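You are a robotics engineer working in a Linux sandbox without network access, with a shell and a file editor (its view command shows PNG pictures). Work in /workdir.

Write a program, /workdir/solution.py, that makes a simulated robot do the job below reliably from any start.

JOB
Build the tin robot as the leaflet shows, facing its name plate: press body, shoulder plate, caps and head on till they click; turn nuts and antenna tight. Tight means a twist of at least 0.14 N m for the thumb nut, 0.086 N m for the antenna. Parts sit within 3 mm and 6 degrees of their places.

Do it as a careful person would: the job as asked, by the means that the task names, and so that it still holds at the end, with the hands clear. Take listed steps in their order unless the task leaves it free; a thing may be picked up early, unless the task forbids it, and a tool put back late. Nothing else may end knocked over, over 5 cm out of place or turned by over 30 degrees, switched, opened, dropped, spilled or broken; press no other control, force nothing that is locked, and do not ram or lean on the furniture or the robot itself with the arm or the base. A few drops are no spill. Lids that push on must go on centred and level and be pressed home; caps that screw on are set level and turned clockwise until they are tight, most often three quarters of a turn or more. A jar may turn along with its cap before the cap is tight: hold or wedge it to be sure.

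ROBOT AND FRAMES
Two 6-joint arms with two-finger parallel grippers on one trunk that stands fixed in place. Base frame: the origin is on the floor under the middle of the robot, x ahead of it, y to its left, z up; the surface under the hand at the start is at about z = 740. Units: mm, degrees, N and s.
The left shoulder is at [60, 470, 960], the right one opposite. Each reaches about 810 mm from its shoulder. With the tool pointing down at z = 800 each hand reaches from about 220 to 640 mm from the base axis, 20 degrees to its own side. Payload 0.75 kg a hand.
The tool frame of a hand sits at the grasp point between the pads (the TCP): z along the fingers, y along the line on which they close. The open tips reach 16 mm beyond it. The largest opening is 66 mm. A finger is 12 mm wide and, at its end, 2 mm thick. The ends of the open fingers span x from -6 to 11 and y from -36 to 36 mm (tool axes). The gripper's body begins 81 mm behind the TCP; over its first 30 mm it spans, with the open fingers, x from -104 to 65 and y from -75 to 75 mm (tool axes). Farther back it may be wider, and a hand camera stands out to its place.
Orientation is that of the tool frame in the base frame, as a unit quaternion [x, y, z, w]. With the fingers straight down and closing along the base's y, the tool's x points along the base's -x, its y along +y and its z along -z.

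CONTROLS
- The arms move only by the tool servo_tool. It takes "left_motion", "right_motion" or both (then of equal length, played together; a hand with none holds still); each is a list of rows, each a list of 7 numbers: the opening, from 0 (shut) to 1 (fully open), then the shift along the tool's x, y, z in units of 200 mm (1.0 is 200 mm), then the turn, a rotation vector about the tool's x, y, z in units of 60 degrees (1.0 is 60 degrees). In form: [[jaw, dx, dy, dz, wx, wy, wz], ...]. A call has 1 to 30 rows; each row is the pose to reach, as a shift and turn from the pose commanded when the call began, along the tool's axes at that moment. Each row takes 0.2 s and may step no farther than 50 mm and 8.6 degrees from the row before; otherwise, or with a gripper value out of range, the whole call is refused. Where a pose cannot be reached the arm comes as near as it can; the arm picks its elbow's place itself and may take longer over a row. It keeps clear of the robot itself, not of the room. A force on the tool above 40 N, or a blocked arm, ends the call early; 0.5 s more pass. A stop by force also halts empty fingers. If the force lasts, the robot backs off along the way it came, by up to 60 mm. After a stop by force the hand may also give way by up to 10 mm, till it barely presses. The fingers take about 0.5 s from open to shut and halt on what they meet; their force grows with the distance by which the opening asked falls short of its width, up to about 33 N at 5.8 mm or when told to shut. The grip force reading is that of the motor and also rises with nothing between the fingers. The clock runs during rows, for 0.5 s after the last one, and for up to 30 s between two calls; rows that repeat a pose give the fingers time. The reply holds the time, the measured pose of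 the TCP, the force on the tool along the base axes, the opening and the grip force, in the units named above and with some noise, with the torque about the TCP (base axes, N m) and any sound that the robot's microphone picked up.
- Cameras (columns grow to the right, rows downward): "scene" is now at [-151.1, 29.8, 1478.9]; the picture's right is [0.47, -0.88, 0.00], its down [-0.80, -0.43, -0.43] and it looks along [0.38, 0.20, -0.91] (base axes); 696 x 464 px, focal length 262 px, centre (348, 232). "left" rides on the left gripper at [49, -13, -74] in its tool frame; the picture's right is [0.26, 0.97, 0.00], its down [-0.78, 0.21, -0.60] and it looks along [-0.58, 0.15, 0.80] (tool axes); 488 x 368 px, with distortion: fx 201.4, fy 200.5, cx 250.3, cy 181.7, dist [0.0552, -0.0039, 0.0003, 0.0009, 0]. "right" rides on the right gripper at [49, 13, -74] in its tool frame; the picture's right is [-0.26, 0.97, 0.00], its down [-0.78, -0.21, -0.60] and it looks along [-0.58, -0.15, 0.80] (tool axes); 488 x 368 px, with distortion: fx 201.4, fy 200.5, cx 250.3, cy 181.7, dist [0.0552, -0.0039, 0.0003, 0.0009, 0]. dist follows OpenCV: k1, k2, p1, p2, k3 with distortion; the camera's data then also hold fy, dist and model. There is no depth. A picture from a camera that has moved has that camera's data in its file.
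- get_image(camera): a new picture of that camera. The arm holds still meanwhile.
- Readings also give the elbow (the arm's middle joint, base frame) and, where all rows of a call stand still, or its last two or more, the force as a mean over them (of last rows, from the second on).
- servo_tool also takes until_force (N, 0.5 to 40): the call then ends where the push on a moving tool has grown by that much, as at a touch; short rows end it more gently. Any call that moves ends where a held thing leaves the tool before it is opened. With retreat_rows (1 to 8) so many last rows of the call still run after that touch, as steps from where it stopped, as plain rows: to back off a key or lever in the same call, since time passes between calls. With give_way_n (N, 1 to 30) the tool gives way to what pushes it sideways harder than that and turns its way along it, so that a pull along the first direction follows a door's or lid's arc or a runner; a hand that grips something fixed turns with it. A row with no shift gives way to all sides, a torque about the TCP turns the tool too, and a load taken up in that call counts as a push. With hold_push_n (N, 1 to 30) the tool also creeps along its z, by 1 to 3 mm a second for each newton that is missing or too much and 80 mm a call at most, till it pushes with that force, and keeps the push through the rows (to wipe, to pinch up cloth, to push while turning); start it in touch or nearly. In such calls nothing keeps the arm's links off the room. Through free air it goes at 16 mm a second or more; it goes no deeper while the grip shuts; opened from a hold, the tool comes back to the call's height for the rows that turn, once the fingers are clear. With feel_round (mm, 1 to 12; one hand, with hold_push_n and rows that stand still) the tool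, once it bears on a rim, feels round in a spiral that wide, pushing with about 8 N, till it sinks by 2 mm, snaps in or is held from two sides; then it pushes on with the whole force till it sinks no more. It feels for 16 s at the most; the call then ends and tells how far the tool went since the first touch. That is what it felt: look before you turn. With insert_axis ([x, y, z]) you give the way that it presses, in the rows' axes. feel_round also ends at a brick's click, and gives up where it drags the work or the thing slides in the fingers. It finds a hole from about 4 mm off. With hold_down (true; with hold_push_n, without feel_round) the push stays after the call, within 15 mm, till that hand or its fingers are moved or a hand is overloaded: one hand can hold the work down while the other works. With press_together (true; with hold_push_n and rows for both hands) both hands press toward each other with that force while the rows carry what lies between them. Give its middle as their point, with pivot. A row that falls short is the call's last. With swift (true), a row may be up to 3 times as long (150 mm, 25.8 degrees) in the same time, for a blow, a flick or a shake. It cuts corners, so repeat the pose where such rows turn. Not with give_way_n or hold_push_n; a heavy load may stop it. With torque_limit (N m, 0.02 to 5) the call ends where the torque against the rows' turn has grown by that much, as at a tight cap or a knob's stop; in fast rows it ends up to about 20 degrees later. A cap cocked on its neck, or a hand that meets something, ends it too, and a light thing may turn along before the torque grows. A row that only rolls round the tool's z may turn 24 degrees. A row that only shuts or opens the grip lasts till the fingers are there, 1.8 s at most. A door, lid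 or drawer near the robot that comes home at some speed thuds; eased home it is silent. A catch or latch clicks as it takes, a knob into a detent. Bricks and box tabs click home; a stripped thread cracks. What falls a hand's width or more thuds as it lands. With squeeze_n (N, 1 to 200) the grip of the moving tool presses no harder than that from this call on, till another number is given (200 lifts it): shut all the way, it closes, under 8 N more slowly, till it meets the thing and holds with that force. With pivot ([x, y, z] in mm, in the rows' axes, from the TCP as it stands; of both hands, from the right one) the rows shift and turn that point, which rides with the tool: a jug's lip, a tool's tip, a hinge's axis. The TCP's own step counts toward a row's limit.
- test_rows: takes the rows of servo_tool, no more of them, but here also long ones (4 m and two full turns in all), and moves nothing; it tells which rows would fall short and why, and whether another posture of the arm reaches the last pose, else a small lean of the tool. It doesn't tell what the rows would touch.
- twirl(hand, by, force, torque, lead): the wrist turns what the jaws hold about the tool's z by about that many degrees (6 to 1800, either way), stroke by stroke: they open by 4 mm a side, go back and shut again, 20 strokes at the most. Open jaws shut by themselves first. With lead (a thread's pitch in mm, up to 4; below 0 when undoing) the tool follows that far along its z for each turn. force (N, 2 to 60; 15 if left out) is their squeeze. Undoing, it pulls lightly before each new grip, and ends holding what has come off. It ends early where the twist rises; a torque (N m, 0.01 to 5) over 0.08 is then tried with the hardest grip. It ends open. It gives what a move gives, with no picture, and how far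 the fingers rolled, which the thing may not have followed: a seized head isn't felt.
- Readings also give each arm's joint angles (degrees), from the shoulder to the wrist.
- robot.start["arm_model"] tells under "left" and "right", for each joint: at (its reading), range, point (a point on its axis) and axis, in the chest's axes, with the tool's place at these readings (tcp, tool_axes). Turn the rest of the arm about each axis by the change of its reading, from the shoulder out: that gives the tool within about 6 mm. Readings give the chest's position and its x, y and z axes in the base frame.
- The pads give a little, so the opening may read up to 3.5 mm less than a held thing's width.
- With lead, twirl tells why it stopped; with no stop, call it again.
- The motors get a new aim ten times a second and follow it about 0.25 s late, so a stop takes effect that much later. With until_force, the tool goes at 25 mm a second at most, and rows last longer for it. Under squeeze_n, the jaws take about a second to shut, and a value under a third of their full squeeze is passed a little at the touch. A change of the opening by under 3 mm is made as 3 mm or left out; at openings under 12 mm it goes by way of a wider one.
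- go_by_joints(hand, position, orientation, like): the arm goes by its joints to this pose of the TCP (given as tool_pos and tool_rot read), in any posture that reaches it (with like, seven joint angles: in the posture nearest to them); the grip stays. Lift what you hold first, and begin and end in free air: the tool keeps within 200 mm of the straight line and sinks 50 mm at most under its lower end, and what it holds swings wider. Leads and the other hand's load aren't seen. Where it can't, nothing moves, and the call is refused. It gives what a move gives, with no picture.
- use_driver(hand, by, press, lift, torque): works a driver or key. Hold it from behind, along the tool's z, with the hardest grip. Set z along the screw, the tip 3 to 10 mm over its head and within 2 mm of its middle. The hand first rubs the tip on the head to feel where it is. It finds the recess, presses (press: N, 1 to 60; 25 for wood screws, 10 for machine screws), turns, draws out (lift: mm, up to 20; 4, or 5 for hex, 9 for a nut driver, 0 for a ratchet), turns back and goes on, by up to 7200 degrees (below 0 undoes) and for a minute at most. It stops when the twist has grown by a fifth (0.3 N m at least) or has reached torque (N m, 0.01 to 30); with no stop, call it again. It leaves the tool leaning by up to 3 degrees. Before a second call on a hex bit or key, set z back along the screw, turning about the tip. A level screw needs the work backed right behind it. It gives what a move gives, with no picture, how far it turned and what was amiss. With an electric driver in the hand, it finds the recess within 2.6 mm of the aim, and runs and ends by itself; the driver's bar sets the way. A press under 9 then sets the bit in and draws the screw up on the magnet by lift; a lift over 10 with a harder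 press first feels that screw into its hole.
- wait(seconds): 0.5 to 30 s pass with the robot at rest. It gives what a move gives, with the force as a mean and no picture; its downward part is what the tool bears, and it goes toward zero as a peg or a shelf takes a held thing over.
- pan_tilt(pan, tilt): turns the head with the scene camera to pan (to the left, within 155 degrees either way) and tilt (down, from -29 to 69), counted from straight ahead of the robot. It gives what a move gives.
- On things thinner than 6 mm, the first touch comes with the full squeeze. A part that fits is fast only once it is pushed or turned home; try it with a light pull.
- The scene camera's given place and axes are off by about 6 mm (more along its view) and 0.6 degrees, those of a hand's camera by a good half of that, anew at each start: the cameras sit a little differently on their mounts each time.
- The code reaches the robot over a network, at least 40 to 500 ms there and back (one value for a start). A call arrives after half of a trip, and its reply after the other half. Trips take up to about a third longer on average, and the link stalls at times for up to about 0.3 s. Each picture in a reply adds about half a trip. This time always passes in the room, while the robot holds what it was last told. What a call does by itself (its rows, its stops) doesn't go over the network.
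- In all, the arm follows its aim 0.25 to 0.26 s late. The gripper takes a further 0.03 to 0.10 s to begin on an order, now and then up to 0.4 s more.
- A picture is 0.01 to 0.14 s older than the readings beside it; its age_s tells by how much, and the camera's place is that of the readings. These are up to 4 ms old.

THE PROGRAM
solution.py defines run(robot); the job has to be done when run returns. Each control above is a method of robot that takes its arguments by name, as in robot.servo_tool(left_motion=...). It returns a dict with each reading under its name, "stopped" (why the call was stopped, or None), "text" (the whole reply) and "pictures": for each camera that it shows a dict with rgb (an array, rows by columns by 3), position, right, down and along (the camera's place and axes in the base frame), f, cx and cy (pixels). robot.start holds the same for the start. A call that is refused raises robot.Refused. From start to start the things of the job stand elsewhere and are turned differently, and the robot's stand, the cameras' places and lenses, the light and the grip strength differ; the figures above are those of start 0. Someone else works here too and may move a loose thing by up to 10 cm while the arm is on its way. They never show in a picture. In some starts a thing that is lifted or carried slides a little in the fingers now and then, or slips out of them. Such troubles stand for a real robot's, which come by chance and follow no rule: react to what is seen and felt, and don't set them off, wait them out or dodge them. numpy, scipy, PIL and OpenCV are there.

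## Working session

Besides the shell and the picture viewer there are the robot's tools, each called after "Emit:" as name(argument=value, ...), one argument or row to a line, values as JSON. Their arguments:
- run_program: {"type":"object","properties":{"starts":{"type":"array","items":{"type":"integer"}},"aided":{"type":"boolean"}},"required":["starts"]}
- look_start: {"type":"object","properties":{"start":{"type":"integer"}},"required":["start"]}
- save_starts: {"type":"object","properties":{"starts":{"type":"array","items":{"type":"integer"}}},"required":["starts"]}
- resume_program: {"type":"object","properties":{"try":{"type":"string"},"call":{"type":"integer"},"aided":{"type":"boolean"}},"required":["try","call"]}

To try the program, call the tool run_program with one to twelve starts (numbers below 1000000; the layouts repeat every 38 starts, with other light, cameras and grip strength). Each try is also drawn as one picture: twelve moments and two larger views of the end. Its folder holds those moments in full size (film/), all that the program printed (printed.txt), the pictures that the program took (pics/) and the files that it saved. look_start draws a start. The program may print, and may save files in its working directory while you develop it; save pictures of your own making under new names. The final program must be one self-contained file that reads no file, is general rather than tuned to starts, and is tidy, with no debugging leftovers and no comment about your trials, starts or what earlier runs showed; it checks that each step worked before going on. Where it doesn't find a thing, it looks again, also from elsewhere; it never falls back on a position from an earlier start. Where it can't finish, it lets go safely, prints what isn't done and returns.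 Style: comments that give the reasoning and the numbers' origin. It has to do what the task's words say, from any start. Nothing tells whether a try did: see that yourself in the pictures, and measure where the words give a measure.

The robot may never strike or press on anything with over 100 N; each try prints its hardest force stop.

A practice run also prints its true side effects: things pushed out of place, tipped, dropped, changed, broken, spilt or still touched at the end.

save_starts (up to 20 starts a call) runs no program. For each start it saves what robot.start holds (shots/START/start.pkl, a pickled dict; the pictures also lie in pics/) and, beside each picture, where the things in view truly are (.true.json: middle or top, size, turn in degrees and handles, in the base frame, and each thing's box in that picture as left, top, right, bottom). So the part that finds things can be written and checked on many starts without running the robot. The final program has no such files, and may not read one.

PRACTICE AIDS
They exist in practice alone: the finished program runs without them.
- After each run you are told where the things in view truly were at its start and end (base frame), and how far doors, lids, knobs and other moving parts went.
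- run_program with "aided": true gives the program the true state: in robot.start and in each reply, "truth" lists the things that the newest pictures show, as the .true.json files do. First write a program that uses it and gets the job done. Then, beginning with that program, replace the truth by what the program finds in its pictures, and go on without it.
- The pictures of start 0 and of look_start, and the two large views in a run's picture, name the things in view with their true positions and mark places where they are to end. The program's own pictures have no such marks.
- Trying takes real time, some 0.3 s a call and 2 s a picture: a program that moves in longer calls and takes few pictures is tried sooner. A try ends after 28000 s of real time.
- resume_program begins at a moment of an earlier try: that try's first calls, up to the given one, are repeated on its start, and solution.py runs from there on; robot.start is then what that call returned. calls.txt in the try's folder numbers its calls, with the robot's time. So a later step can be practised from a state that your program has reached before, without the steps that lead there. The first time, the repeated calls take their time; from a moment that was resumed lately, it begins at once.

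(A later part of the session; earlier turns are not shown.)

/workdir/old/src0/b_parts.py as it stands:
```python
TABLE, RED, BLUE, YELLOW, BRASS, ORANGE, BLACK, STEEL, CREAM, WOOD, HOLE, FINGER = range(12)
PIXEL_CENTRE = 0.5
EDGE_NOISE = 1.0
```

View /workdir/v/a.png

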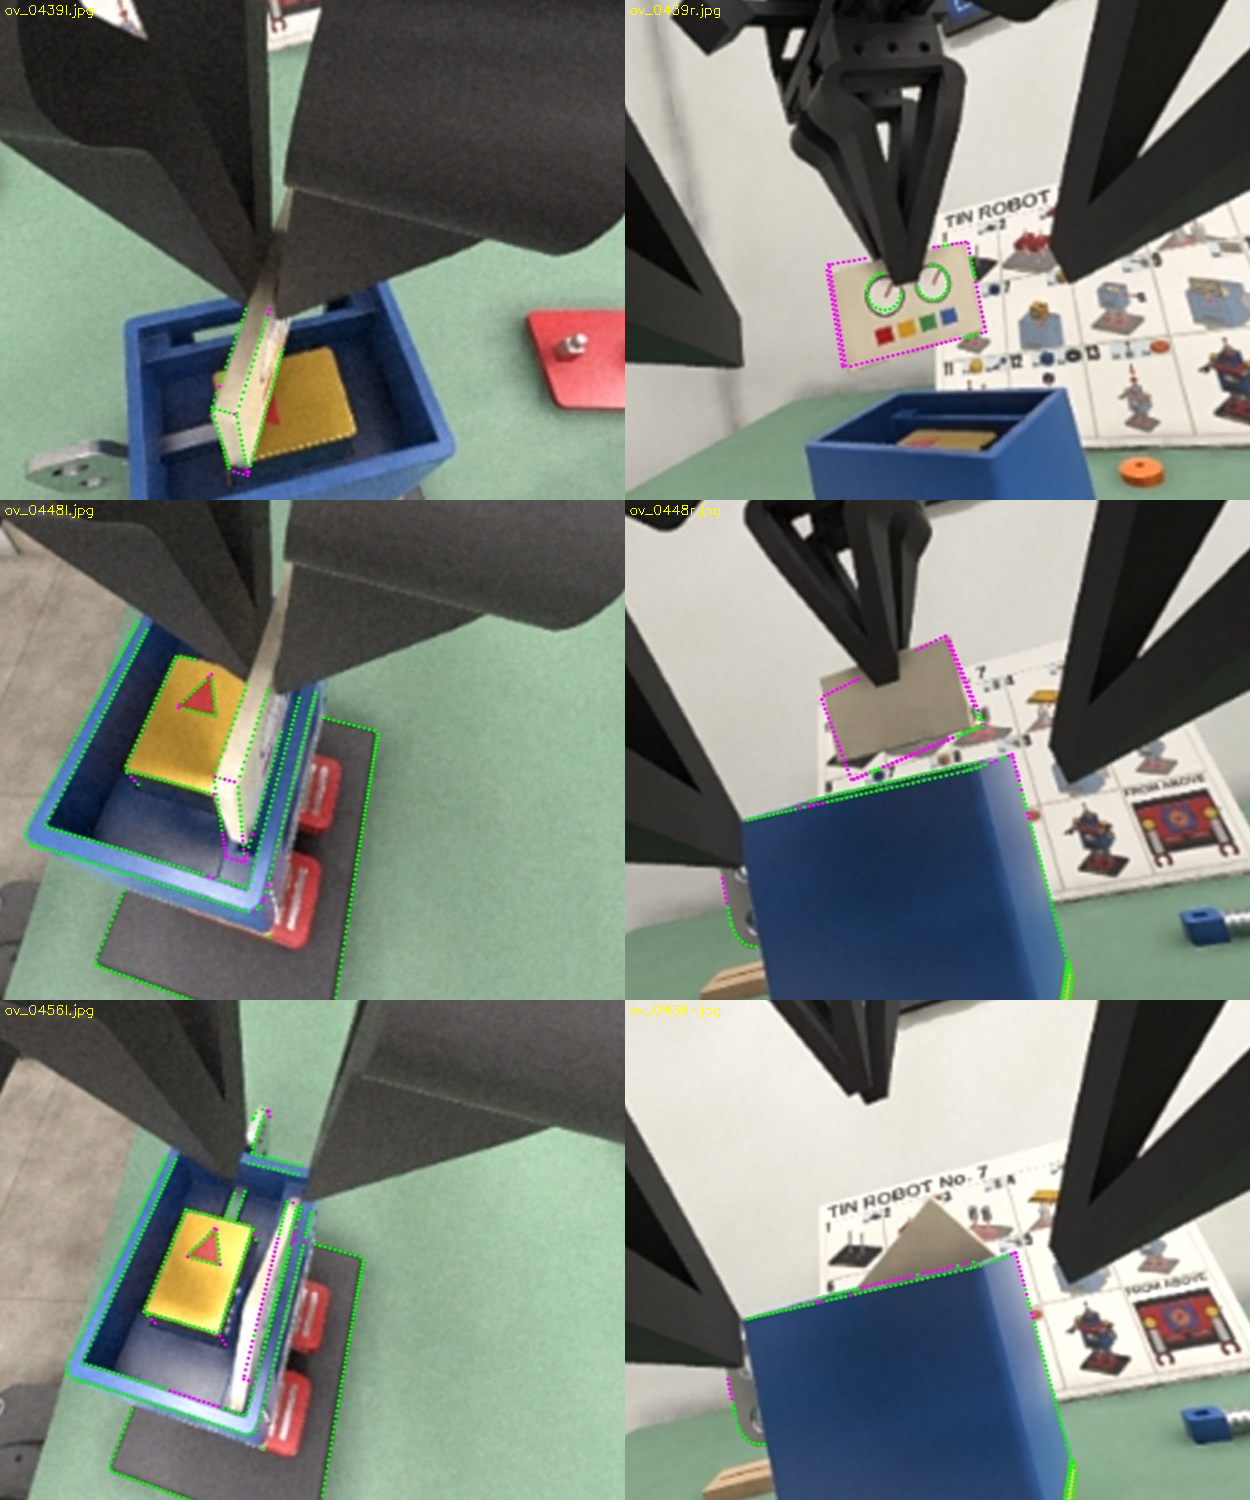

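```bash
cd /workdir; wc -l src/*.py *.py; cat src/a_geom.py src/b_parts.py
```

```text
   212 src/a_geom.py
    88 src/b_parts.py
   353 src/c_vision.py
   109 src/d_kin.py
   219 src/e_arm.py
   241 src/f_scene.py
   302 src/h_handle.py
   319 src/i_build.py
    24 dev.py
    46 dimfit.py
    64 lib0.py
    57 models.py
    17 mont.py
    25 rebuild.py
    11 show.py
     7 solution.py
     5 t.py
     7 t2.py
     6 t3.py
    13 topview.py
   135 xp.py
  2260 total
import math
from functools import cache, cached_property
from itertools import islice

import cv2
import numpy as np
from scipy.spatial import ConvexHull
from scipy.spatial.distance import cdist
from scipy.spatial.transform import Rotation

# ---------------------------------------------------------------------------
# Poses: 4 x 4 matrices in mm; angles in degrees unless a name says otherwise.
# ---------------------------------------------------------------------------

X, Y, Z = np.eye(3)
RAD = math.pi / 180


def unit(v):
    return np.asarray(v, float) / (np.linalg.norm(v) + 1e-12)


def wrap(angle):
    return (angle + 180) % 360 - 180


def shift(x=0.0, y=0.0, z=0.0):
    T = np.eye(4)
    T[:3, 3] = x, y, z
    return T


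def turn(axis, angle):
    T = np.eye(4)
    T[:3, :3] = cv2.Rodrigues(unit(axis) * (angle * RAD))[0]
    return T


def pose(position, axes):
    T = np.eye(4)
    T[:3, :3] = axes[:3, :3]
    T[:3, 3] = position
    return T


def inv(T):
    return pose(-T[:3, :3].T @ T[:3, 3], T[:3, :3].T)


def apply(T, points):
    return np.asarray(points, float) @ T[:3, :3].T + T[:3, 3]


def from_step(d):
    """The pose for six numbers: a shift in mm and a rotation vector in degrees."""
    return pose(d[:3], cv2.Rodrigues(np.asarray(d[3:], float) * RAD)[0])


def to_step(T):
    return np.r_[T[:3, 3], Rotation.from_matrix(T[:3, :3]).as_rotvec(degrees=True)]


def adjoint(T):
    """Carries a small step from the frame T into the frame that T is given in."""
    R = T[:3, :3]
    A = np.zeros((6, 6))
    A[:3, :3] = A[3:, 3:] = R
    A[:3, 3:] = np.cross(T[:3, 3], R.T).T * RAD
    return A


def blend(A, B, t):
    return A @ from_step(t * to_step(inv(A) @ B))


def heading(v):
    return math.degrees(math.atan2(v[1], v[0]))


def angle_between(a, b):
    return math.degrees(math.acos(np.clip(unit(a) @ unit(b), -1, 1)))


# ---------------------------------------------------------------------------
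# Shapes: a part is a union of convex solids, with flat marks on their faces.
# ---------------------------------------------------------------------------

def circle(r, n=24):
    a = (np.arange(n) + 0.5) * 2 * math.pi / n
    # The polygon is a little larger than the circle, so that their mean widths agree.
    return np.c_[np.cos(a), np.sin(a)] * r * (math.pi / n) / math.sin(math.pi / n)


def rect(w, d, r=0.0):
    signs = [(1, 1), (-1, 1), (-1, -1), (1, -1)]
    if r <= 0:
        return np.array(signs) * [w / 2, d / 2]
    return np.array([[sx * (w / 2 - r) + r * math.cos(a), sy * (d / 2 - r) + r * math.sin(a)]
                     for k, (sx, sy) in enumerate(signs) for a in (k * 90 + np.array([0, 30, 60, 90])) * RAD])


class Solid:
    """A convex solid, lofted through level outlines [(z, points), ...] from the bottom up.

    `outline` and `crease` tell how much its outline and its inner edges count in a fit."""

    def __init__(self, levels, colour, at=np.eye(4), crease=0.5, outline=1.0, hides=True):
        self.colour, self.hides = colour, hides
        V = apply(at, np.concatenate([np.c_[p, np.full(len(p), z)] for z, p in levels]))
        m, n = len(levels), len(levels[0][1])
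        faces = [[i * n + k, i * n + (k + 1) % n, (i + 1) * n + (k + 1) % n, (i + 1) * n + k]
                 for i in range(m - 1) for k in range(n)]
        faces += [list(range(n))[::-1], list(range((m - 1) * n, m * n))]
        normals = np.array([unit(np.cross(V[f], V[f[1:] + f[:1]]).sum(0)) for f in faces])
        normals *= np.sign(np.linalg.det(at))
        self.vertices, self.faces = V, faces
        self.planes = np.c_[normals, -(V @ normals.T).max(0)]
        sides = {}
        for j, f in enumerate(faces):
            for a, b in zip(f, f[1:] + f[:1]):
                sides.setdefault((min(a, b), max(a, b)), []).append(j)
        self.ends = V[np.array(list(sides))]
        self.sides = self.planes[np.array(list(sides.values()))]
        sharp = (self.sides[:, 0, :3] * self.sides[:, 1, :3]).sum(1) < math.cos(50 * RAD)
        self.weights = np.c_[np.full(len(sharp), outline), crease * sharp]


class Mark:
    """A hole or a printed figure on a face: a convex outline in the x-y plane of `at`, seen from +z."""

    def __init__(self, points, colour, at, weight=1.0):
        self.colour = colour
        self.vertices = apply(at, np.c_[points, np.zeros(len(points))])
        self.ends = np.stack([self.vertices, np.roll(self.vertices, -1, 0)], 1)
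        # Its plane is put 15 mm out, so that it only counts when it is not seen at a grazing angle.
        self.sides = np.tile(np.r_[at[:3, 2], -at[:3, 2] @ at[:3, 3] - 15], (len(points), 2, 1))
        self.weights = np.tile([0, weight], (len(points), 1))


def box(w, d, z0, z1, colour, x=0.0, y=0.0, corner=0.0, **kw):
    outline = rect(w, d, corner) + [x, y]
    return Solid([(z0, outline), (z1, outline)], colour, **kw)


def lathe(profile, colour, x=0.0, y=0.0, n=24, **kw):
    return Solid([(z, circle(r, n) + [x, y]) for z, r in profile], colour, **kw)


def rod(diameter, z0, z1, colour, x=0.0, y=0.0, **kw):
    return lathe([(z0, diameter / 2), (z1, diameter / 2)], colour, x, y, **kw)


def ball(diameter, z, colour, **kw):
    a = np.array([-75, -45, -15, 15, 45, 75]) * RAD
    return lathe(list(zip(z + 0.51 * diameter * np.sin(a), 0.51 * diameter * np.cos(a))), colour, n=12, **kw)


class Shape:
    def __init__(self, *items):
        self.solids = [s for s in items if isinstance(s, Solid) and s.hides]
        self.vertices = np.concatenate([s.vertices for s in items])
        self.low, self.high = self.vertices.min(0), self.vertices.max(0)
        self.centre = (self.low + self.high) / 2
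        self.radius = np.linalg.norm(self.vertices - self.centre, axis=1).max()
        self.planes = np.concatenate([s.planes for s in self.solids])
        self.first_planes = np.cumsum([0] + [len(s.planes) for s in self.solids[:-1]])
        self.solid_colours = np.array([s.colour for s in self.solids])
        self.ends, self.sides, self.weights = (np.concatenate([getattr(s, k) for s in items])
                                               for k in ('ends', 'sides', 'weights'))
        each = [len(s.ends) for s in items]
        self.middles = np.repeat([s.vertices.mean(0) for s in items], each, axis=0)
        self.colours = np.repeat([s.colour for s in items], each)
        self.printed = np.repeat([isinstance(s, Mark) for s in items], each)

    @cached_property
    def balls(self):
        """Balls of 5 mm radius that fill the shape roughly, for when it is carried."""
        spans = [np.linspace(a + 4, b - 4, int((b - a) / 11) + 1) if b - a > 11 else [(a + b) / 2]
                 for a, b in zip(self.low, self.high)]
        grid = np.stack(np.meshgrid(*spans), -1).reshape(-1, 3)
        grid = grid[self.gaps(grid, np.zeros(len(grid))) < 4]
        return np.c_[grid, np.full(len(grid), 5.0)]

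    def gaps(self, points, radii):
        """How far each ball is from the shape at the least; 30 stands for more."""
        gaps = np.full(len(points), 30.0)
        outside = np.linalg.norm(np.maximum(np.maximum(self.low - points, points - self.high), 0), axis=1)
        near = np.flatnonzero(outside - radii < 30)
        if len(near):
            heights = points[near] @ self.planes[:, :3].T + self.planes[:, 3]
            nearest = np.maximum.reduceat(heights, self.first_planes, axis=1).min(1)
            gaps[near] = np.minimum(np.where(outside[near] > 0, np.maximum(nearest, outside[near]), nearest) - radii[near], 30)
        return gaps

    def edge_weights(self, eye):
        facing = self.sides @ np.r_[eye, 1] > 0
        return self.weights[:, 0] * (facing[:, 0] != facing[:, 1]) + self.weights[:, 1] * facing.all(1)

    def cast(self, eye, rays, margin=0.0):
        """For unit rays from the eye: the distance to the first solid (inf if none) and its colour."""
        depth, colour = np.full(len(rays), np.inf), np.zeros(len(rays), int)
        to_centre = self.centre - eye
        near = np.flatnonzero(to_centre @ to_centre - (rays @ to_centre) ** 2 < (self.radius + abs(margin)) ** 2)
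        if len(near):
            rate = rays[near] @ self.planes[:, :3].T
            rate[np.abs(rate) < 1e-9] = 1e-9
            t = (margin - self.planes @ np.r_[eye, 1]) / rate
            enter = np.maximum.reduceat(np.where(rate < 0, t, 0), self.first_planes, axis=1)
            leave = np.minimum.reduceat(np.where(rate > 0, t, np.inf), self.first_planes, axis=1)
            enter[enter >= leave] = np.inf
            depth[near], colour[near] = enter.min(1), self.solid_colours[enter.argmin(1)]
        return depth, colour


# ---------------------------------------------------------------------------
# The parts, as measured in close pictures. Each frame has its origin in the
# middle of the part's bottom, z up, the robot's front toward -y and its key
# side toward +x. Outlines are up to 0.8 mm under size, as the edges are bevelled.
# ---------------------------------------------------------------------------

TABLE, RED, BLUE, YELLOW, BRASS, ORANGE, BLACK, STEEL, CREAM, WOOD, HOLE, FINGER = range(12)
TABLE_Z = 740.0
PIXEL_CENTRE = 0.5
EDGE_NOISE = 1.0
SWELL, SLIDE = 0.4, 0.15
FOUND = 0.4
FRONT, REAR, RIGHT, LEFT, UNDER = turn(X, 90), turn(X, -90), turn(Y, 90), turn(Y, -90), turn(X, 180)
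BOTH = (-1, 1)


def hole(diameter, x, y, z, weight=1.0):
    return Mark(circle(diameter / 2, 16), HOLE, shift(x, y, z), weight)


def wall(w, d, z0, z1, x, y):
    return box(w, d, z0, z1, BLUE, x, y, crease=0, outline=0)


def claw():
    a = np.array([-50, -20, 20, 60, 90, 120, 160, 200, 230]) * RAD
    outline = np.c_[np.cos(a), np.sin(a)] * 13.8 + [0, -65.4]
    return Solid([(5, outline), (11, outline)], RED, crease=0, outline=0.3)


def dome(radius, z0, z1):
    a = np.array([0, 20, 40, 60, 80]) * RAD
    return [(0, radius)] + list(zip(z0 + (z1 - z0) * np.sin(a), radius * np.cos(a)))


def finger(side):
    """A finger with its pad at y = 0, in the tool's axes: a wedge, the bulge of its hinge, and its root."""
    mirror = np.diag([1.0, side, 1, 1])

    def section(x0, x1, y0, y1):
        return np.array([[x1, y1], [x0, y1], [x0, y0], [x1, y0]])

    root = section(-23, 24, 7.3, 25.8)
    return Shape(Solid([(-55, section(-26, 23, 6.8, 31)), (16.2, section(-1.3, 8.6, 0, 1.8))], FINGER, mirror, crease=0),
                 rod(19, 12, 25.8, FINGER, at=mirror @ shift(18, 0, -49.5) @ REAR, n=20, crease=0),
                 Solid([(-85, root), (-55, root)], FINGER, mirror, crease=0, outline=0))


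FINGERS = {side: finger(side) for side in BOTH}
PALM = Shape(box(74, 150, -115, -81, FINGER), box(70, 50, -140, -81, FINGER, x=-69), box(70, 70, -220, -115, FINGER),
             box(30, 50, -100, -68, FINGER, x=50))
SHAPES = {
    'stand': Shape(box(129.1, 99.2, 2.5, 14.7, BLACK, corner=2, crease=0.3),
                   *[rod(5.6, 15, 100, STEEL, s * 22, 6, n=12) for s in BOTH],
                   *[rod(4.5, 15, 24, STEEL, s * 22, -18, n=12, outline=0.5) for s in BOTH]),
    'foot': Shape(box(31.4, 56.4, 0.6, 16, RED, corner=4.7), hole(7, 0, 11.6, 16),
                  *[Mark(rect(22, 3), STEEL, shift(0, y, 16.3)) for y in (-9, -15, -21)]),
    'leg': Shape(rod(24, 0.5, 46, STEEL, crease=1), hole(6.7, 0, 0, 46)),
    'hip': Shape(box(80, 56, 0, 4.3, YELLOW, corner=1), box(69, 45.1, 4.3, 11, YELLOW),
                 *[hole(6.7, s * 22, 0, 11) for s in BOTH]),
    'nut': Shape(rod(19.4, 0.4, 14, BRASS), hole(6.5, 0, 0, 14)),
    'body': Shape(box(80, 56, 0, 72, BLUE, corner=3, hides=False), wall(74, 50, 26, 45.4, 0, 0), wall(74, 8.5, 45, 65, 0, -20.4),
                  *[wall(78, 3.8, 0, 72, 0, s * 26) for s in BOTH], *[wall(3.8, 54, 0, 72, s * 38, 0) for s in BOTH],
                  Mark(rect(12.6, 12.6), BRASS, shift(40, 3.8, 47.5) @ RIGHT),
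                  Mark(rect(72.2, 48.4), BLUE, shift(0, 0, 72), 0.5), Mark(rect(72.2, 48.4), BLUE, UNDER, 0.5)),
    'motor': Shape(box(35.2, 25.3, 0.2, 34, BRASS), Mark(np.array([[2, -6], [14.2, 0], [2, 6]]), RED, shift(0, 0, 34)),
                   Mark(rect(5.7, 5.7), HOLE, shift(17.7, 0, 18.5) @ RIGHT)),
    'key': Shape(box(25.4, 36, -1.9, 1.9, STEEL, corner=9.4, at=FRONT), box(42, 3.6, -1.8, 1.8, STEEL, x=-33.7)),
    'panel': Shape(box(55.8, 3.8, 0, 35.2, CREAM),
                   *[Mark(circle(6.5, 16), CREAM, shift(s * 9.7, -2, 22.4) @ FRONT, 0.5) for s in BOTH]),
    'rack': Shape(box(149.8, 44, 0, 14, WOOD, corner=1), box(7.5, 13.6, 14, 26.6, WOOD, 12.2, crease=0.2, outline=0.3)),
    'shoulder': Shape(box(124, 56, 6.2, 11.8, RED, corner=5), box(72, 48, 0, 6.2, RED, outline=0.3, crease=0),
                      *[box(8, 8, 11.8, 27.6, STEEL, s * 51) for s in BOTH],
                      *[rod(5.2, 27.6, 35.4, STEEL, s * 51, n=12) for s in BOTH],
                      rod(18.5, 11.8, 21.1, STEEL), box(11.8, 11.8, 21.1, 32.8, STEEL)),
    'arm': Shape(box(20.8, 22.7, 0, 15.8, BLUE, corner=2.8), Mark(rect(8.9, 8.9), HOLE, shift(0, 0, 15.8)),
                 rod(14.3, 11.4, 54, STEEL, at=shift(0, 0, 8) @ FRONT, n=12, outline=0.4, crease=0), claw()),
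    'cap': Shape(lathe(dome(10.5, 8.4, 15.8), YELLOW, crease=0)),
    'ring': Shape(rod(29.8, 0.6, 10, BLACK), Mark(circle(10), BLACK, shift(0, 0, 10))),
    'head': Shape(box(47.8, 41.6, 0, 37, BLUE, corner=4.5), rod(5.3, 37, 54.8, STEEL, n=12),
                  *[rod(13.1, 23.9, 26.9, RED, at=shift(0, 0, 20.3) @ side, n=16) for side in (LEFT, RIGHT)],
                  Mark(rect(12.6, 12.6), HOLE, UNDER, 0.5)),
    'crown': Shape(lathe([(0, 15.7), (8.4, 15.7), (10, 13.8)], ORANGE), hole(6.1, 0, 0, 10)),
    'antenna': Shape(rod(16, 0, 14, STEEL), rod(3, 14, 38, STEEL, n=8, crease=0), ball(9.2, 41, RED),
                     Mark(circle(3, 16), HOLE, UNDER)),
}
```

```bash
cd /workdir; cat src/c_vision.py
```

```text
# ---------------------------------------------------------------------------
# Pictures and colours.
# ---------------------------------------------------------------------------

def ramp(x, zero, one):
    return np.clip((x - zero) / (one - zero), 0, 1)


class Picture:
    """One camera picture. Colours are judged against the green table, which takes out the camera's cast."""

    def __init__(self, data, table_tint=None):
        self.rgb = np.asarray(data['rgb'], np.float32)
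        self.height, self.width = self.rgb.shape[:2]
        self.f = np.array([data['f'], data.get('fy', data['f'])])
        self.c = np.array([data['cx'], data['cy']]) - PIXEL_CENTRE
        self.dist = np.array(data.get('dist', np.zeros(5)), float)
        axes = np.c_[data['right'], data['down'], data['along']]
        self.read = pose(data['position'], Rotation.from_matrix(axes).as_matrix())
        logs = np.log(cv2.GaussianBlur(self.rgb, (0, 0), 0.6) + 12)
        tint = np.dstack([logs[..., 0] - logs[..., 1], logs[..., 2] - logs[..., 1], logs.mean(2)])
        some = tint[::4, ::4].reshape(-1, 3)
        green = some[(some[:, 0] + some[:, 1] < -0.2) & (np.abs(some[:, 0] - some[:, 1]) < 0.3) & (some[:, 2] > 4)]
        self.table_tint = np.median(green, axis=0) if len(green) > 300 or table_tint is None else table_tint
        self.tint = tint - self.table_tint
        self.maps = {}

    def project(self, P):
        xy = P[..., :2] / np.maximum(P[..., 2:], 1)
        r2 = np.minimum((xy * xy).sum(-1, keepdims=True), 4)
        k1, k2, p1, p2, k3 = self.dist
        skew = 2 * xy * (xy @ [p2, p1])[..., None] + r2 * [p2, p1]
        return (xy * (1 + r2 * (k1 + r2 * (k2 + r2 * k3))) + skew) * self.f + self.c

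    def rays(self, uv):
        uv = np.asarray(uv, float).reshape(-1, 2)
        P = np.c_[(uv - self.c) / self.f, np.ones(len(uv))] * 100
        for _ in range(5):
            P[:, :2] -= (self.project(P) - uv) / self.f * 85
        return P / np.linalg.norm(P, axis=1, keepdims=True)

    def inside(self, uv, border=3):
        return ((uv >= border) & (uv < [self.width - 1 - border, self.height - 1 - border])).all(-1)

    def likeness(self, colour):
        """How much each pixel looks like the colour, from 0 to 1."""
        if colour not in self.maps:
            self.maps[colour] = colour_likeness(colour, *np.moveaxis(self.tint, 2, 0)).astype(np.float32)
        return self.maps[colour]

    def look_up(self, colours, uv):
        """The likeness at rows of points, each row with its own colour."""
        out = np.zeros(uv.shape[:-1], np.float32)
        for colour in np.unique(colours):
            rows = colours == colour
            out[rows] = sample(self.likeness(colour), uv[rows])
        return out


def sample(image, uv):
    flat = uv.reshape(len(uv), -1, 2).astype(np.float32)
    out = cv2.remap(image, flat, None, cv2.INTER_LINEAR, borderMode=cv2.BORDER_REPLICATE)
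    return out.reshape(uv.shape[:-1] + image.shape[2:])


def colour_likeness(colour, red, blue, light):
    """red and blue are the logarithms of R/G and B/G, light that of the brightness; the table has 0, 0, 0."""
    if colour == RED:
        return ramp(red, 0.3, 0.7) * ramp(blue, -0.3, -0.05)
    if colour == BLUE:
        return ramp(blue - red, 0.15, 0.5) * ramp(blue, 0.1, 0.3)
    if colour in (YELLOW, BRASS):
        return ramp(red - blue, 0.2, 0.6) * ramp(blue, 0.05, -0.2)
    if colour == ORANGE:
        return ramp(red, 0.35, 0.6) * ramp(blue, 0.0, -0.25)
    if colour in (BLACK, FINGER):
        return ramp(light, -0.25, -0.7) * ramp(red + blue, 0.05, 0.2) * ramp(np.abs(red - blue), 0.4, 0.2)
    if colour == HOLE:
        return ramp(light, -0.1, -0.9)
    if colour == STEEL:
        return ramp(red + blue, 0.08, 0.25) * ramp(np.abs(red - blue), 0.3, 0.15) * ramp(light, -1.0, -0.6)
    if colour == CREAM:
        return ramp(red, 0.08, 0.18) * ramp(red, 0.36, 0.28) * ramp(light, -0.4, -0.1)
    if colour == WOOD:
        return ramp(red, 0.2, 0.33) * ramp(red, 0.75, 0.6) * ramp(blue, 0.12, 0.02) * ramp(blue, -0.5, -0.35)
    return ramp(np.hypot(red, blue), 0.2, 0.08) * ramp(light, -1.3, -0.9)


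# ---------------------------------------------------------------------------
# Fitting shapes to pictures. Every pose that is not known exactly is a Guess
# in a Belief; a Sighting ties a shape to a picture through a chain of
# poses. The fit moves the guesses till the shapes' edges lie on the picture's.
# ---------------------------------------------------------------------------

class Guess:
    """An uncertain pose. Its errors are small steps in its own frame."""

    def __init__(self, T):
        self.value = T.copy()

    def link(self):
        return self.value, np.eye(6)

    def move(self, step):
        self.value = self.value @ from_step(step)

    def away_from(self, value):
        return to_step(inv(value) @ self.value)


class Back:
    """A link of a chain, gone through backward."""

    def __init__(self, link):
        self.link = link


def follow(chain):
    """The product of a chain of poses, and how it steps (in the chain's first frame) with each guess in it."""
    T, slopes = np.eye(4), []
    for link in chain:
        backward = isinstance(link, Back)
        link = link.link if backward else link
        if isinstance(link, np.ndarray):
            T = T @ (inv(link) if backward else link)
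            continue
        own, slope = link.link()
        if backward:
            slopes.append((link, -adjoint(T) @ slope))
            T = T @ inv(own)
        else:
            T = T @ own
            slopes.append((link, adjoint(T) @ slope))
    return T, slopes


class Sighting:
    """A shape in a picture. The chain leads from the camera to the shape. With weight 0 it only hides others."""

    def __init__(self, picture, shape, chain, weight=1.0):
        self.picture, self.shape, self.chain, self.weight = picture, shape, chain, weight
        self.points = np.zeros((0, 3))
        self.support = self.seen = 0.0

    def place(self):
        self.T = follow(self.chain)[0]
        self.eye = inv(self.T)[:3, 3]
        centre = apply(self.T, self.shape.centre)
        self.way, self.cone = unit(centre), math.asin(min(self.shape.radius / np.linalg.norm(centre), 1))

    def may_cover(self, other):
        return self.cone > 1.5 or self.way @ other.way > math.cos(min(self.cone + other.cone + 0.03, math.pi))

    def cast(self, rays, margin=0.0):
        return self.shape.cast(self.eye, rays @ self.T[:3, :3], margin)

    def lay_points(self, others, spacing):
        """Spreads points along the edges that the camera can see, with the colours to expect on both sides."""
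        picture, shape = self.picture, self.shape
        weights = shape.edge_weights(self.eye)
        edges = np.flatnonzero(weights)
        ends = apply(self.T, shape.ends[edges])
        ahead = ends[..., 2].min(1) > 10
        edges, ends = edges[ahead], picture.project(ends[ahead])
        lengths = np.linalg.norm(ends[:, 1] - ends[:, 0], axis=1) + 1e-9
        marks = np.arange(spacing / 2, lengths.sum(), spacing)
        k = np.searchsorted(np.cumsum(lengths), marks)
        along = 1 - (np.cumsum(lengths)[k] - marks) / lengths[k]
        edges = edges[k]
        ways = shape.ends[edges, 1] - shape.ends[edges, 0]
        points = shape.ends[edges, 0] + along[:, None] * ways
        P = apply(self.T, points)
        uv = picture.project(P)
        tangents = picture.project(apply(self.T, points + 0.01 * ways)) - uv
        normals = tangents[:, ::-1] * [1, -1] / (np.linalg.norm(tangents, axis=1, keepdims=True) + 1e-12)
        inward = picture.project(apply(self.T, shape.middles[edges])) - uv
        normals *= np.where((normals * inward).sum(1) > 0, -1, 1)[:, None]
        distance = np.linalg.norm(P, axis=1)
        rays = np.concatenate([picture.rays(uv + d * normals) for d in (-1.5, 1.5)])
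        depth, colour = np.full(len(rays), np.inf), np.full(len(rays), TABLE)
        keep = picture.inside(uv)
        for other in others:
            d, c = other.cast(rays)
            colour[d < depth] = c[d < depth]
            depth = np.minimum(depth, d)
            # A finger's outline is less sure than a part's, so points keep 1 mm clear of it.
            margin = 1.0 if other.shape.solid_colours[0] == FINGER and other is not self else -0.15
            keep &= other.cast(P / distance[:, None], margin)[0] > distance - 0.3
        depth, colour = depth.reshape(2, -1), colour.reshape(2, -1)
        # Next to the outline of something nearer, the picture's edge would be that thing's.
        keep &= (depth > distance - 8).all(0) | (colour == shape.colours[edges]).all(0) & (depth > distance - 25).all(0)
        keep &= colour[1] != FINGER
        self.inner = np.where(shape.printed[edges] | np.isinf(depth[0]), shape.colours[edges], colour[0])[keep]
        self.outer = colour[1][keep]
        self.edges, self.along = edges[keep], along[keep]
        self.points, self.uv, self.normals = points[keep], uv[keep], normals[keep]
        self.weights = weights[self.edges] * self.weight * spacing / 3

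    def find_edges(self, reach):
        """Looks across each point for the three likeliest edges: strong ones that part the right colours."""
        if not len(self.points):
            return
        steps = np.arange(-reach - 2, reach + 2.1, 0.5)
        across = self.uv[:, None] + steps[:, None] * self.normals[:, None]
        beside = (self.normals[:, ::-1] * [1, -1])[:, None]
        rgb = sum(sample(self.picture.rgb, across + d * beside) for d in (-1, 0, 1)) / 3
        slope = np.linalg.norm(rgb[:, 5:-3] - rgb[:, 3:-5] + rgb[:, 6:-2] - rgb[:, 2:-6], axis=2) / 3
        inner, outer = (self.picture.look_up(c, across) for c in (self.inner, self.outer))
        parts = np.maximum(inner[:, :-8] - inner[:, 8:], 0) + np.maximum(outer[:, 8:] - outer[:, :-8], 0)
        fits = np.where((self.inner == self.outer)[:, None], 0.1 + 0.3 * (inner[:, :-8] + inner[:, 8:]),
                        0.1 + 0.9 * np.minimum(parts, 1))
        score = slope ** 2 / (slope ** 2 + 10 ** 2) * fits
        before, at, after = slope[:, :-2], slope[:, 1:-1], slope[:, 2:]
        score = score[:, 1:-1] * (at >= before) * (at > after) * (0.5 + 0.5 * at / (at.max(1, keepdims=True) + 1e-6))
        offsets = steps[5:-5] + 0.25 * (before - after) / np.minimum(before - 2 * at + after, -1e-6)
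        best = np.argsort(-score, axis=1)[:, :3]
        self.scores = np.take_along_axis(score, best, 1)
        self.offsets = np.where(self.scores > 0, np.take_along_axis(offsets, best, 1), 0)

    def pull(self, width):
        """The normal equations for a step in the camera's frame; edges beyond `width` pixels fade out."""
        T, slopes = follow(self.chain)
        P = apply(T, self.points)
        gaps = self.offsets - ((self.picture.project(P) - self.uv) * self.normals).sum(1)[:, None]
        odds = self.scores * np.exp(-0.5 * (gaps / width) ** 2)
        shares = odds / (odds.sum(1, keepdims=True) + 0.15)
        n = self.normals * self.picture.f / P[:, 2:]
        g = np.c_[n, -(n * P[:, :2]).sum(1) / P[:, 2]]
        # The last three columns stand for errors that all points share: a swollen outline and a small shift.
        J = np.c_[g, np.cross(P, g) * RAD, np.full(len(P), SWELL), self.normals * SLIDE]
        w = self.weights / max(EDGE_NOISE, 0.5 * width) ** 2
        self.shares = shares.sum(1)
        self.gaps = (shares * gaps).sum(1) / (self.shares + 1e-9)
        self.seen = self.weights.sum() / self.weight
        self.support = (self.weights * self.shares).sum() / self.weights.sum()
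        H, b = (J.T * (w * self.shares)) @ J, J.T @ (w * self.shares * self.gaps)
        shared = H[:6, 6:] @ np.linalg.inv(H[6:, 6:] + np.eye(3))
        return H[:6, :6] - shared @ H[6:, :6], b[:6] - shared @ b[6:], slopes


def lay_out(sightings, spacing):
    for s in sightings:
        s.place()
    active = [s for s in sightings if s.weight]
    for s in active:
        s.lay_points([o for o in sightings if o.picture is s.picture and o.may_cover(s)], spacing)
    return [s for s in active if len(s.points)]


class Belief:
    """A set of guesses with their joint covariance: a Kalman filter whose measurements are pictures."""

    def __init__(self, *pairs):
        self.slots, self.cov = {}, np.zeros((0, 0))
        for guess, spread in pairs:
            self.add(guess, spread)

    def add(self, guess, spread):
        self.slots[guess] = len(self.cov) + np.arange(len(spread))
        self.cov = np.pad(self.cov, (0, len(spread)))
        self.loosen(guess, spread)
        return guess

    def drop(self, guess):
        gone = self.slots.pop(guess, None)
        if gone is not None:
            self.cov = np.delete(np.delete(self.cov, gone, 0), gone, 1)
            self.slots = {g: k - len(gone) * (k[0] > gone[0]) for g, k in self.slots.items()}

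    def loosen(self, guess, spread, keep=1.0):
        """Scales what is known of the guess by `keep` and adds fresh doubt."""
        k = self.slots[guess]
        self.cov[k] *= np.reshape(keep, (-1, 1))
        self.cov[:, k] *= keep
        self.cov[k, k] += np.square(spread) + 1e-8

    def rows(self, slopes):
        S = np.zeros((6, len(self.cov)))
        for guess, slope in slopes:
            if guess in self.slots:
                S[:, self.slots[guess]] += slope
        return S

    def doubt(self, chain):
        """The covariance of a chain's product, as a step in its last frame."""
        T, slopes = follow(chain)
        S = adjoint(inv(T)) @ self.rows(slopes)
        return S @ self.cov @ S.T

    def save(self):
        return {g: g.value for g in self.slots}, dict(self.slots), self.cov.copy()

    def restore(self, saved):
        for guess, value in saved[0].items():
            guess.value = value
        self.slots, self.cov = dict(saved[1]), saved[2].copy()

    def fit(self, sightings, reaches):
        """Moves the guesses to fit the pictures, searching `reaches` pixels wide in turn.

        Returns how far they moved, in standard deviations."""
        before, firmness = {g: g.value for g in self.slots}, np.linalg.inv(self.cov)
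        for reach in reaches:
            active = lay_out(sightings, 4 if reach > 4 else 2.5)
            for s in active:
                s.find_edges(reach)
            for width in np.geomspace(0.5 * reach, max(0.2 * reach, 0.9), 4):
                away = np.concatenate([g.away_from(value) for g, value in before.items()])
                H, b = firmness.copy(), -firmness @ away
                for s in active:
                    own_H, own_b, slopes = s.pull(width)
                    S = self.rows(slopes)
                    H += S.T @ own_H @ S
                    b += S.T @ own_b
                step = np.linalg.solve(H, b)
                for guess, k in self.slots.items():
                    guess.move(step[k])
        self.cov = np.linalg.inv(H)
        self.cov = (self.cov + self.cov.T) / 2
        return math.sqrt((away + step) @ firmness @ (away + step))

    def pin(self, chain, T, spread):
        """Takes it as measured that the chain's product is T, to within the spread."""
        now, slopes = follow(chain)
        S = adjoint(inv(now)) @ self.rows(slopes)
        gain = self.cov @ S.T @ np.linalg.inv(S @ self.cov @ S.T + np.diag(np.square(spread)))
        step = gain @ to_step(inv(now) @ T)
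        for guess, k in self.slots.items():
            guess.move(step[k])
        self.cov = self.cov - gain @ S @ self.cov


def best_shift(sightings, reach, step=2):
    """The shift in the picture that best puts the sightings' outlines between the right colours, and its merit."""
    active = lay_out(sightings, 4)
    if not active:
        return np.zeros(2), 0.0
    picture = active[0].picture
    uv, normals, inner, outer = (np.concatenate([getattr(s, k) for s in active])
                                 for k in ('uv', 'normals', 'inner', 'outer'))
    use = np.flatnonzero(inner != outer)
    if not len(use):
        return np.zeros(2), 0.0
    use = use[::1 + len(use) // 150]
    grid = np.arange(-reach, reach + 1, step)
    shifts = np.stack(np.meshgrid(grid, grid), -1).reshape(-1, 2)
    within, without = (uv[use, None] + d * normals[use, None] + shifts for d in (-2.5, 2.5))
    merit = (picture.look_up(inner[use], within) - picture.look_up(inner[use], without)
             + picture.look_up(outer[use], without) - picture.look_up(outer[use], within)).mean(0) / 2
    best = np.argmax(merit * (1 - 0.15 * (shifts ** 2).sum(1) / reach ** 2))
    return shifts[best], float(merit[best])
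```

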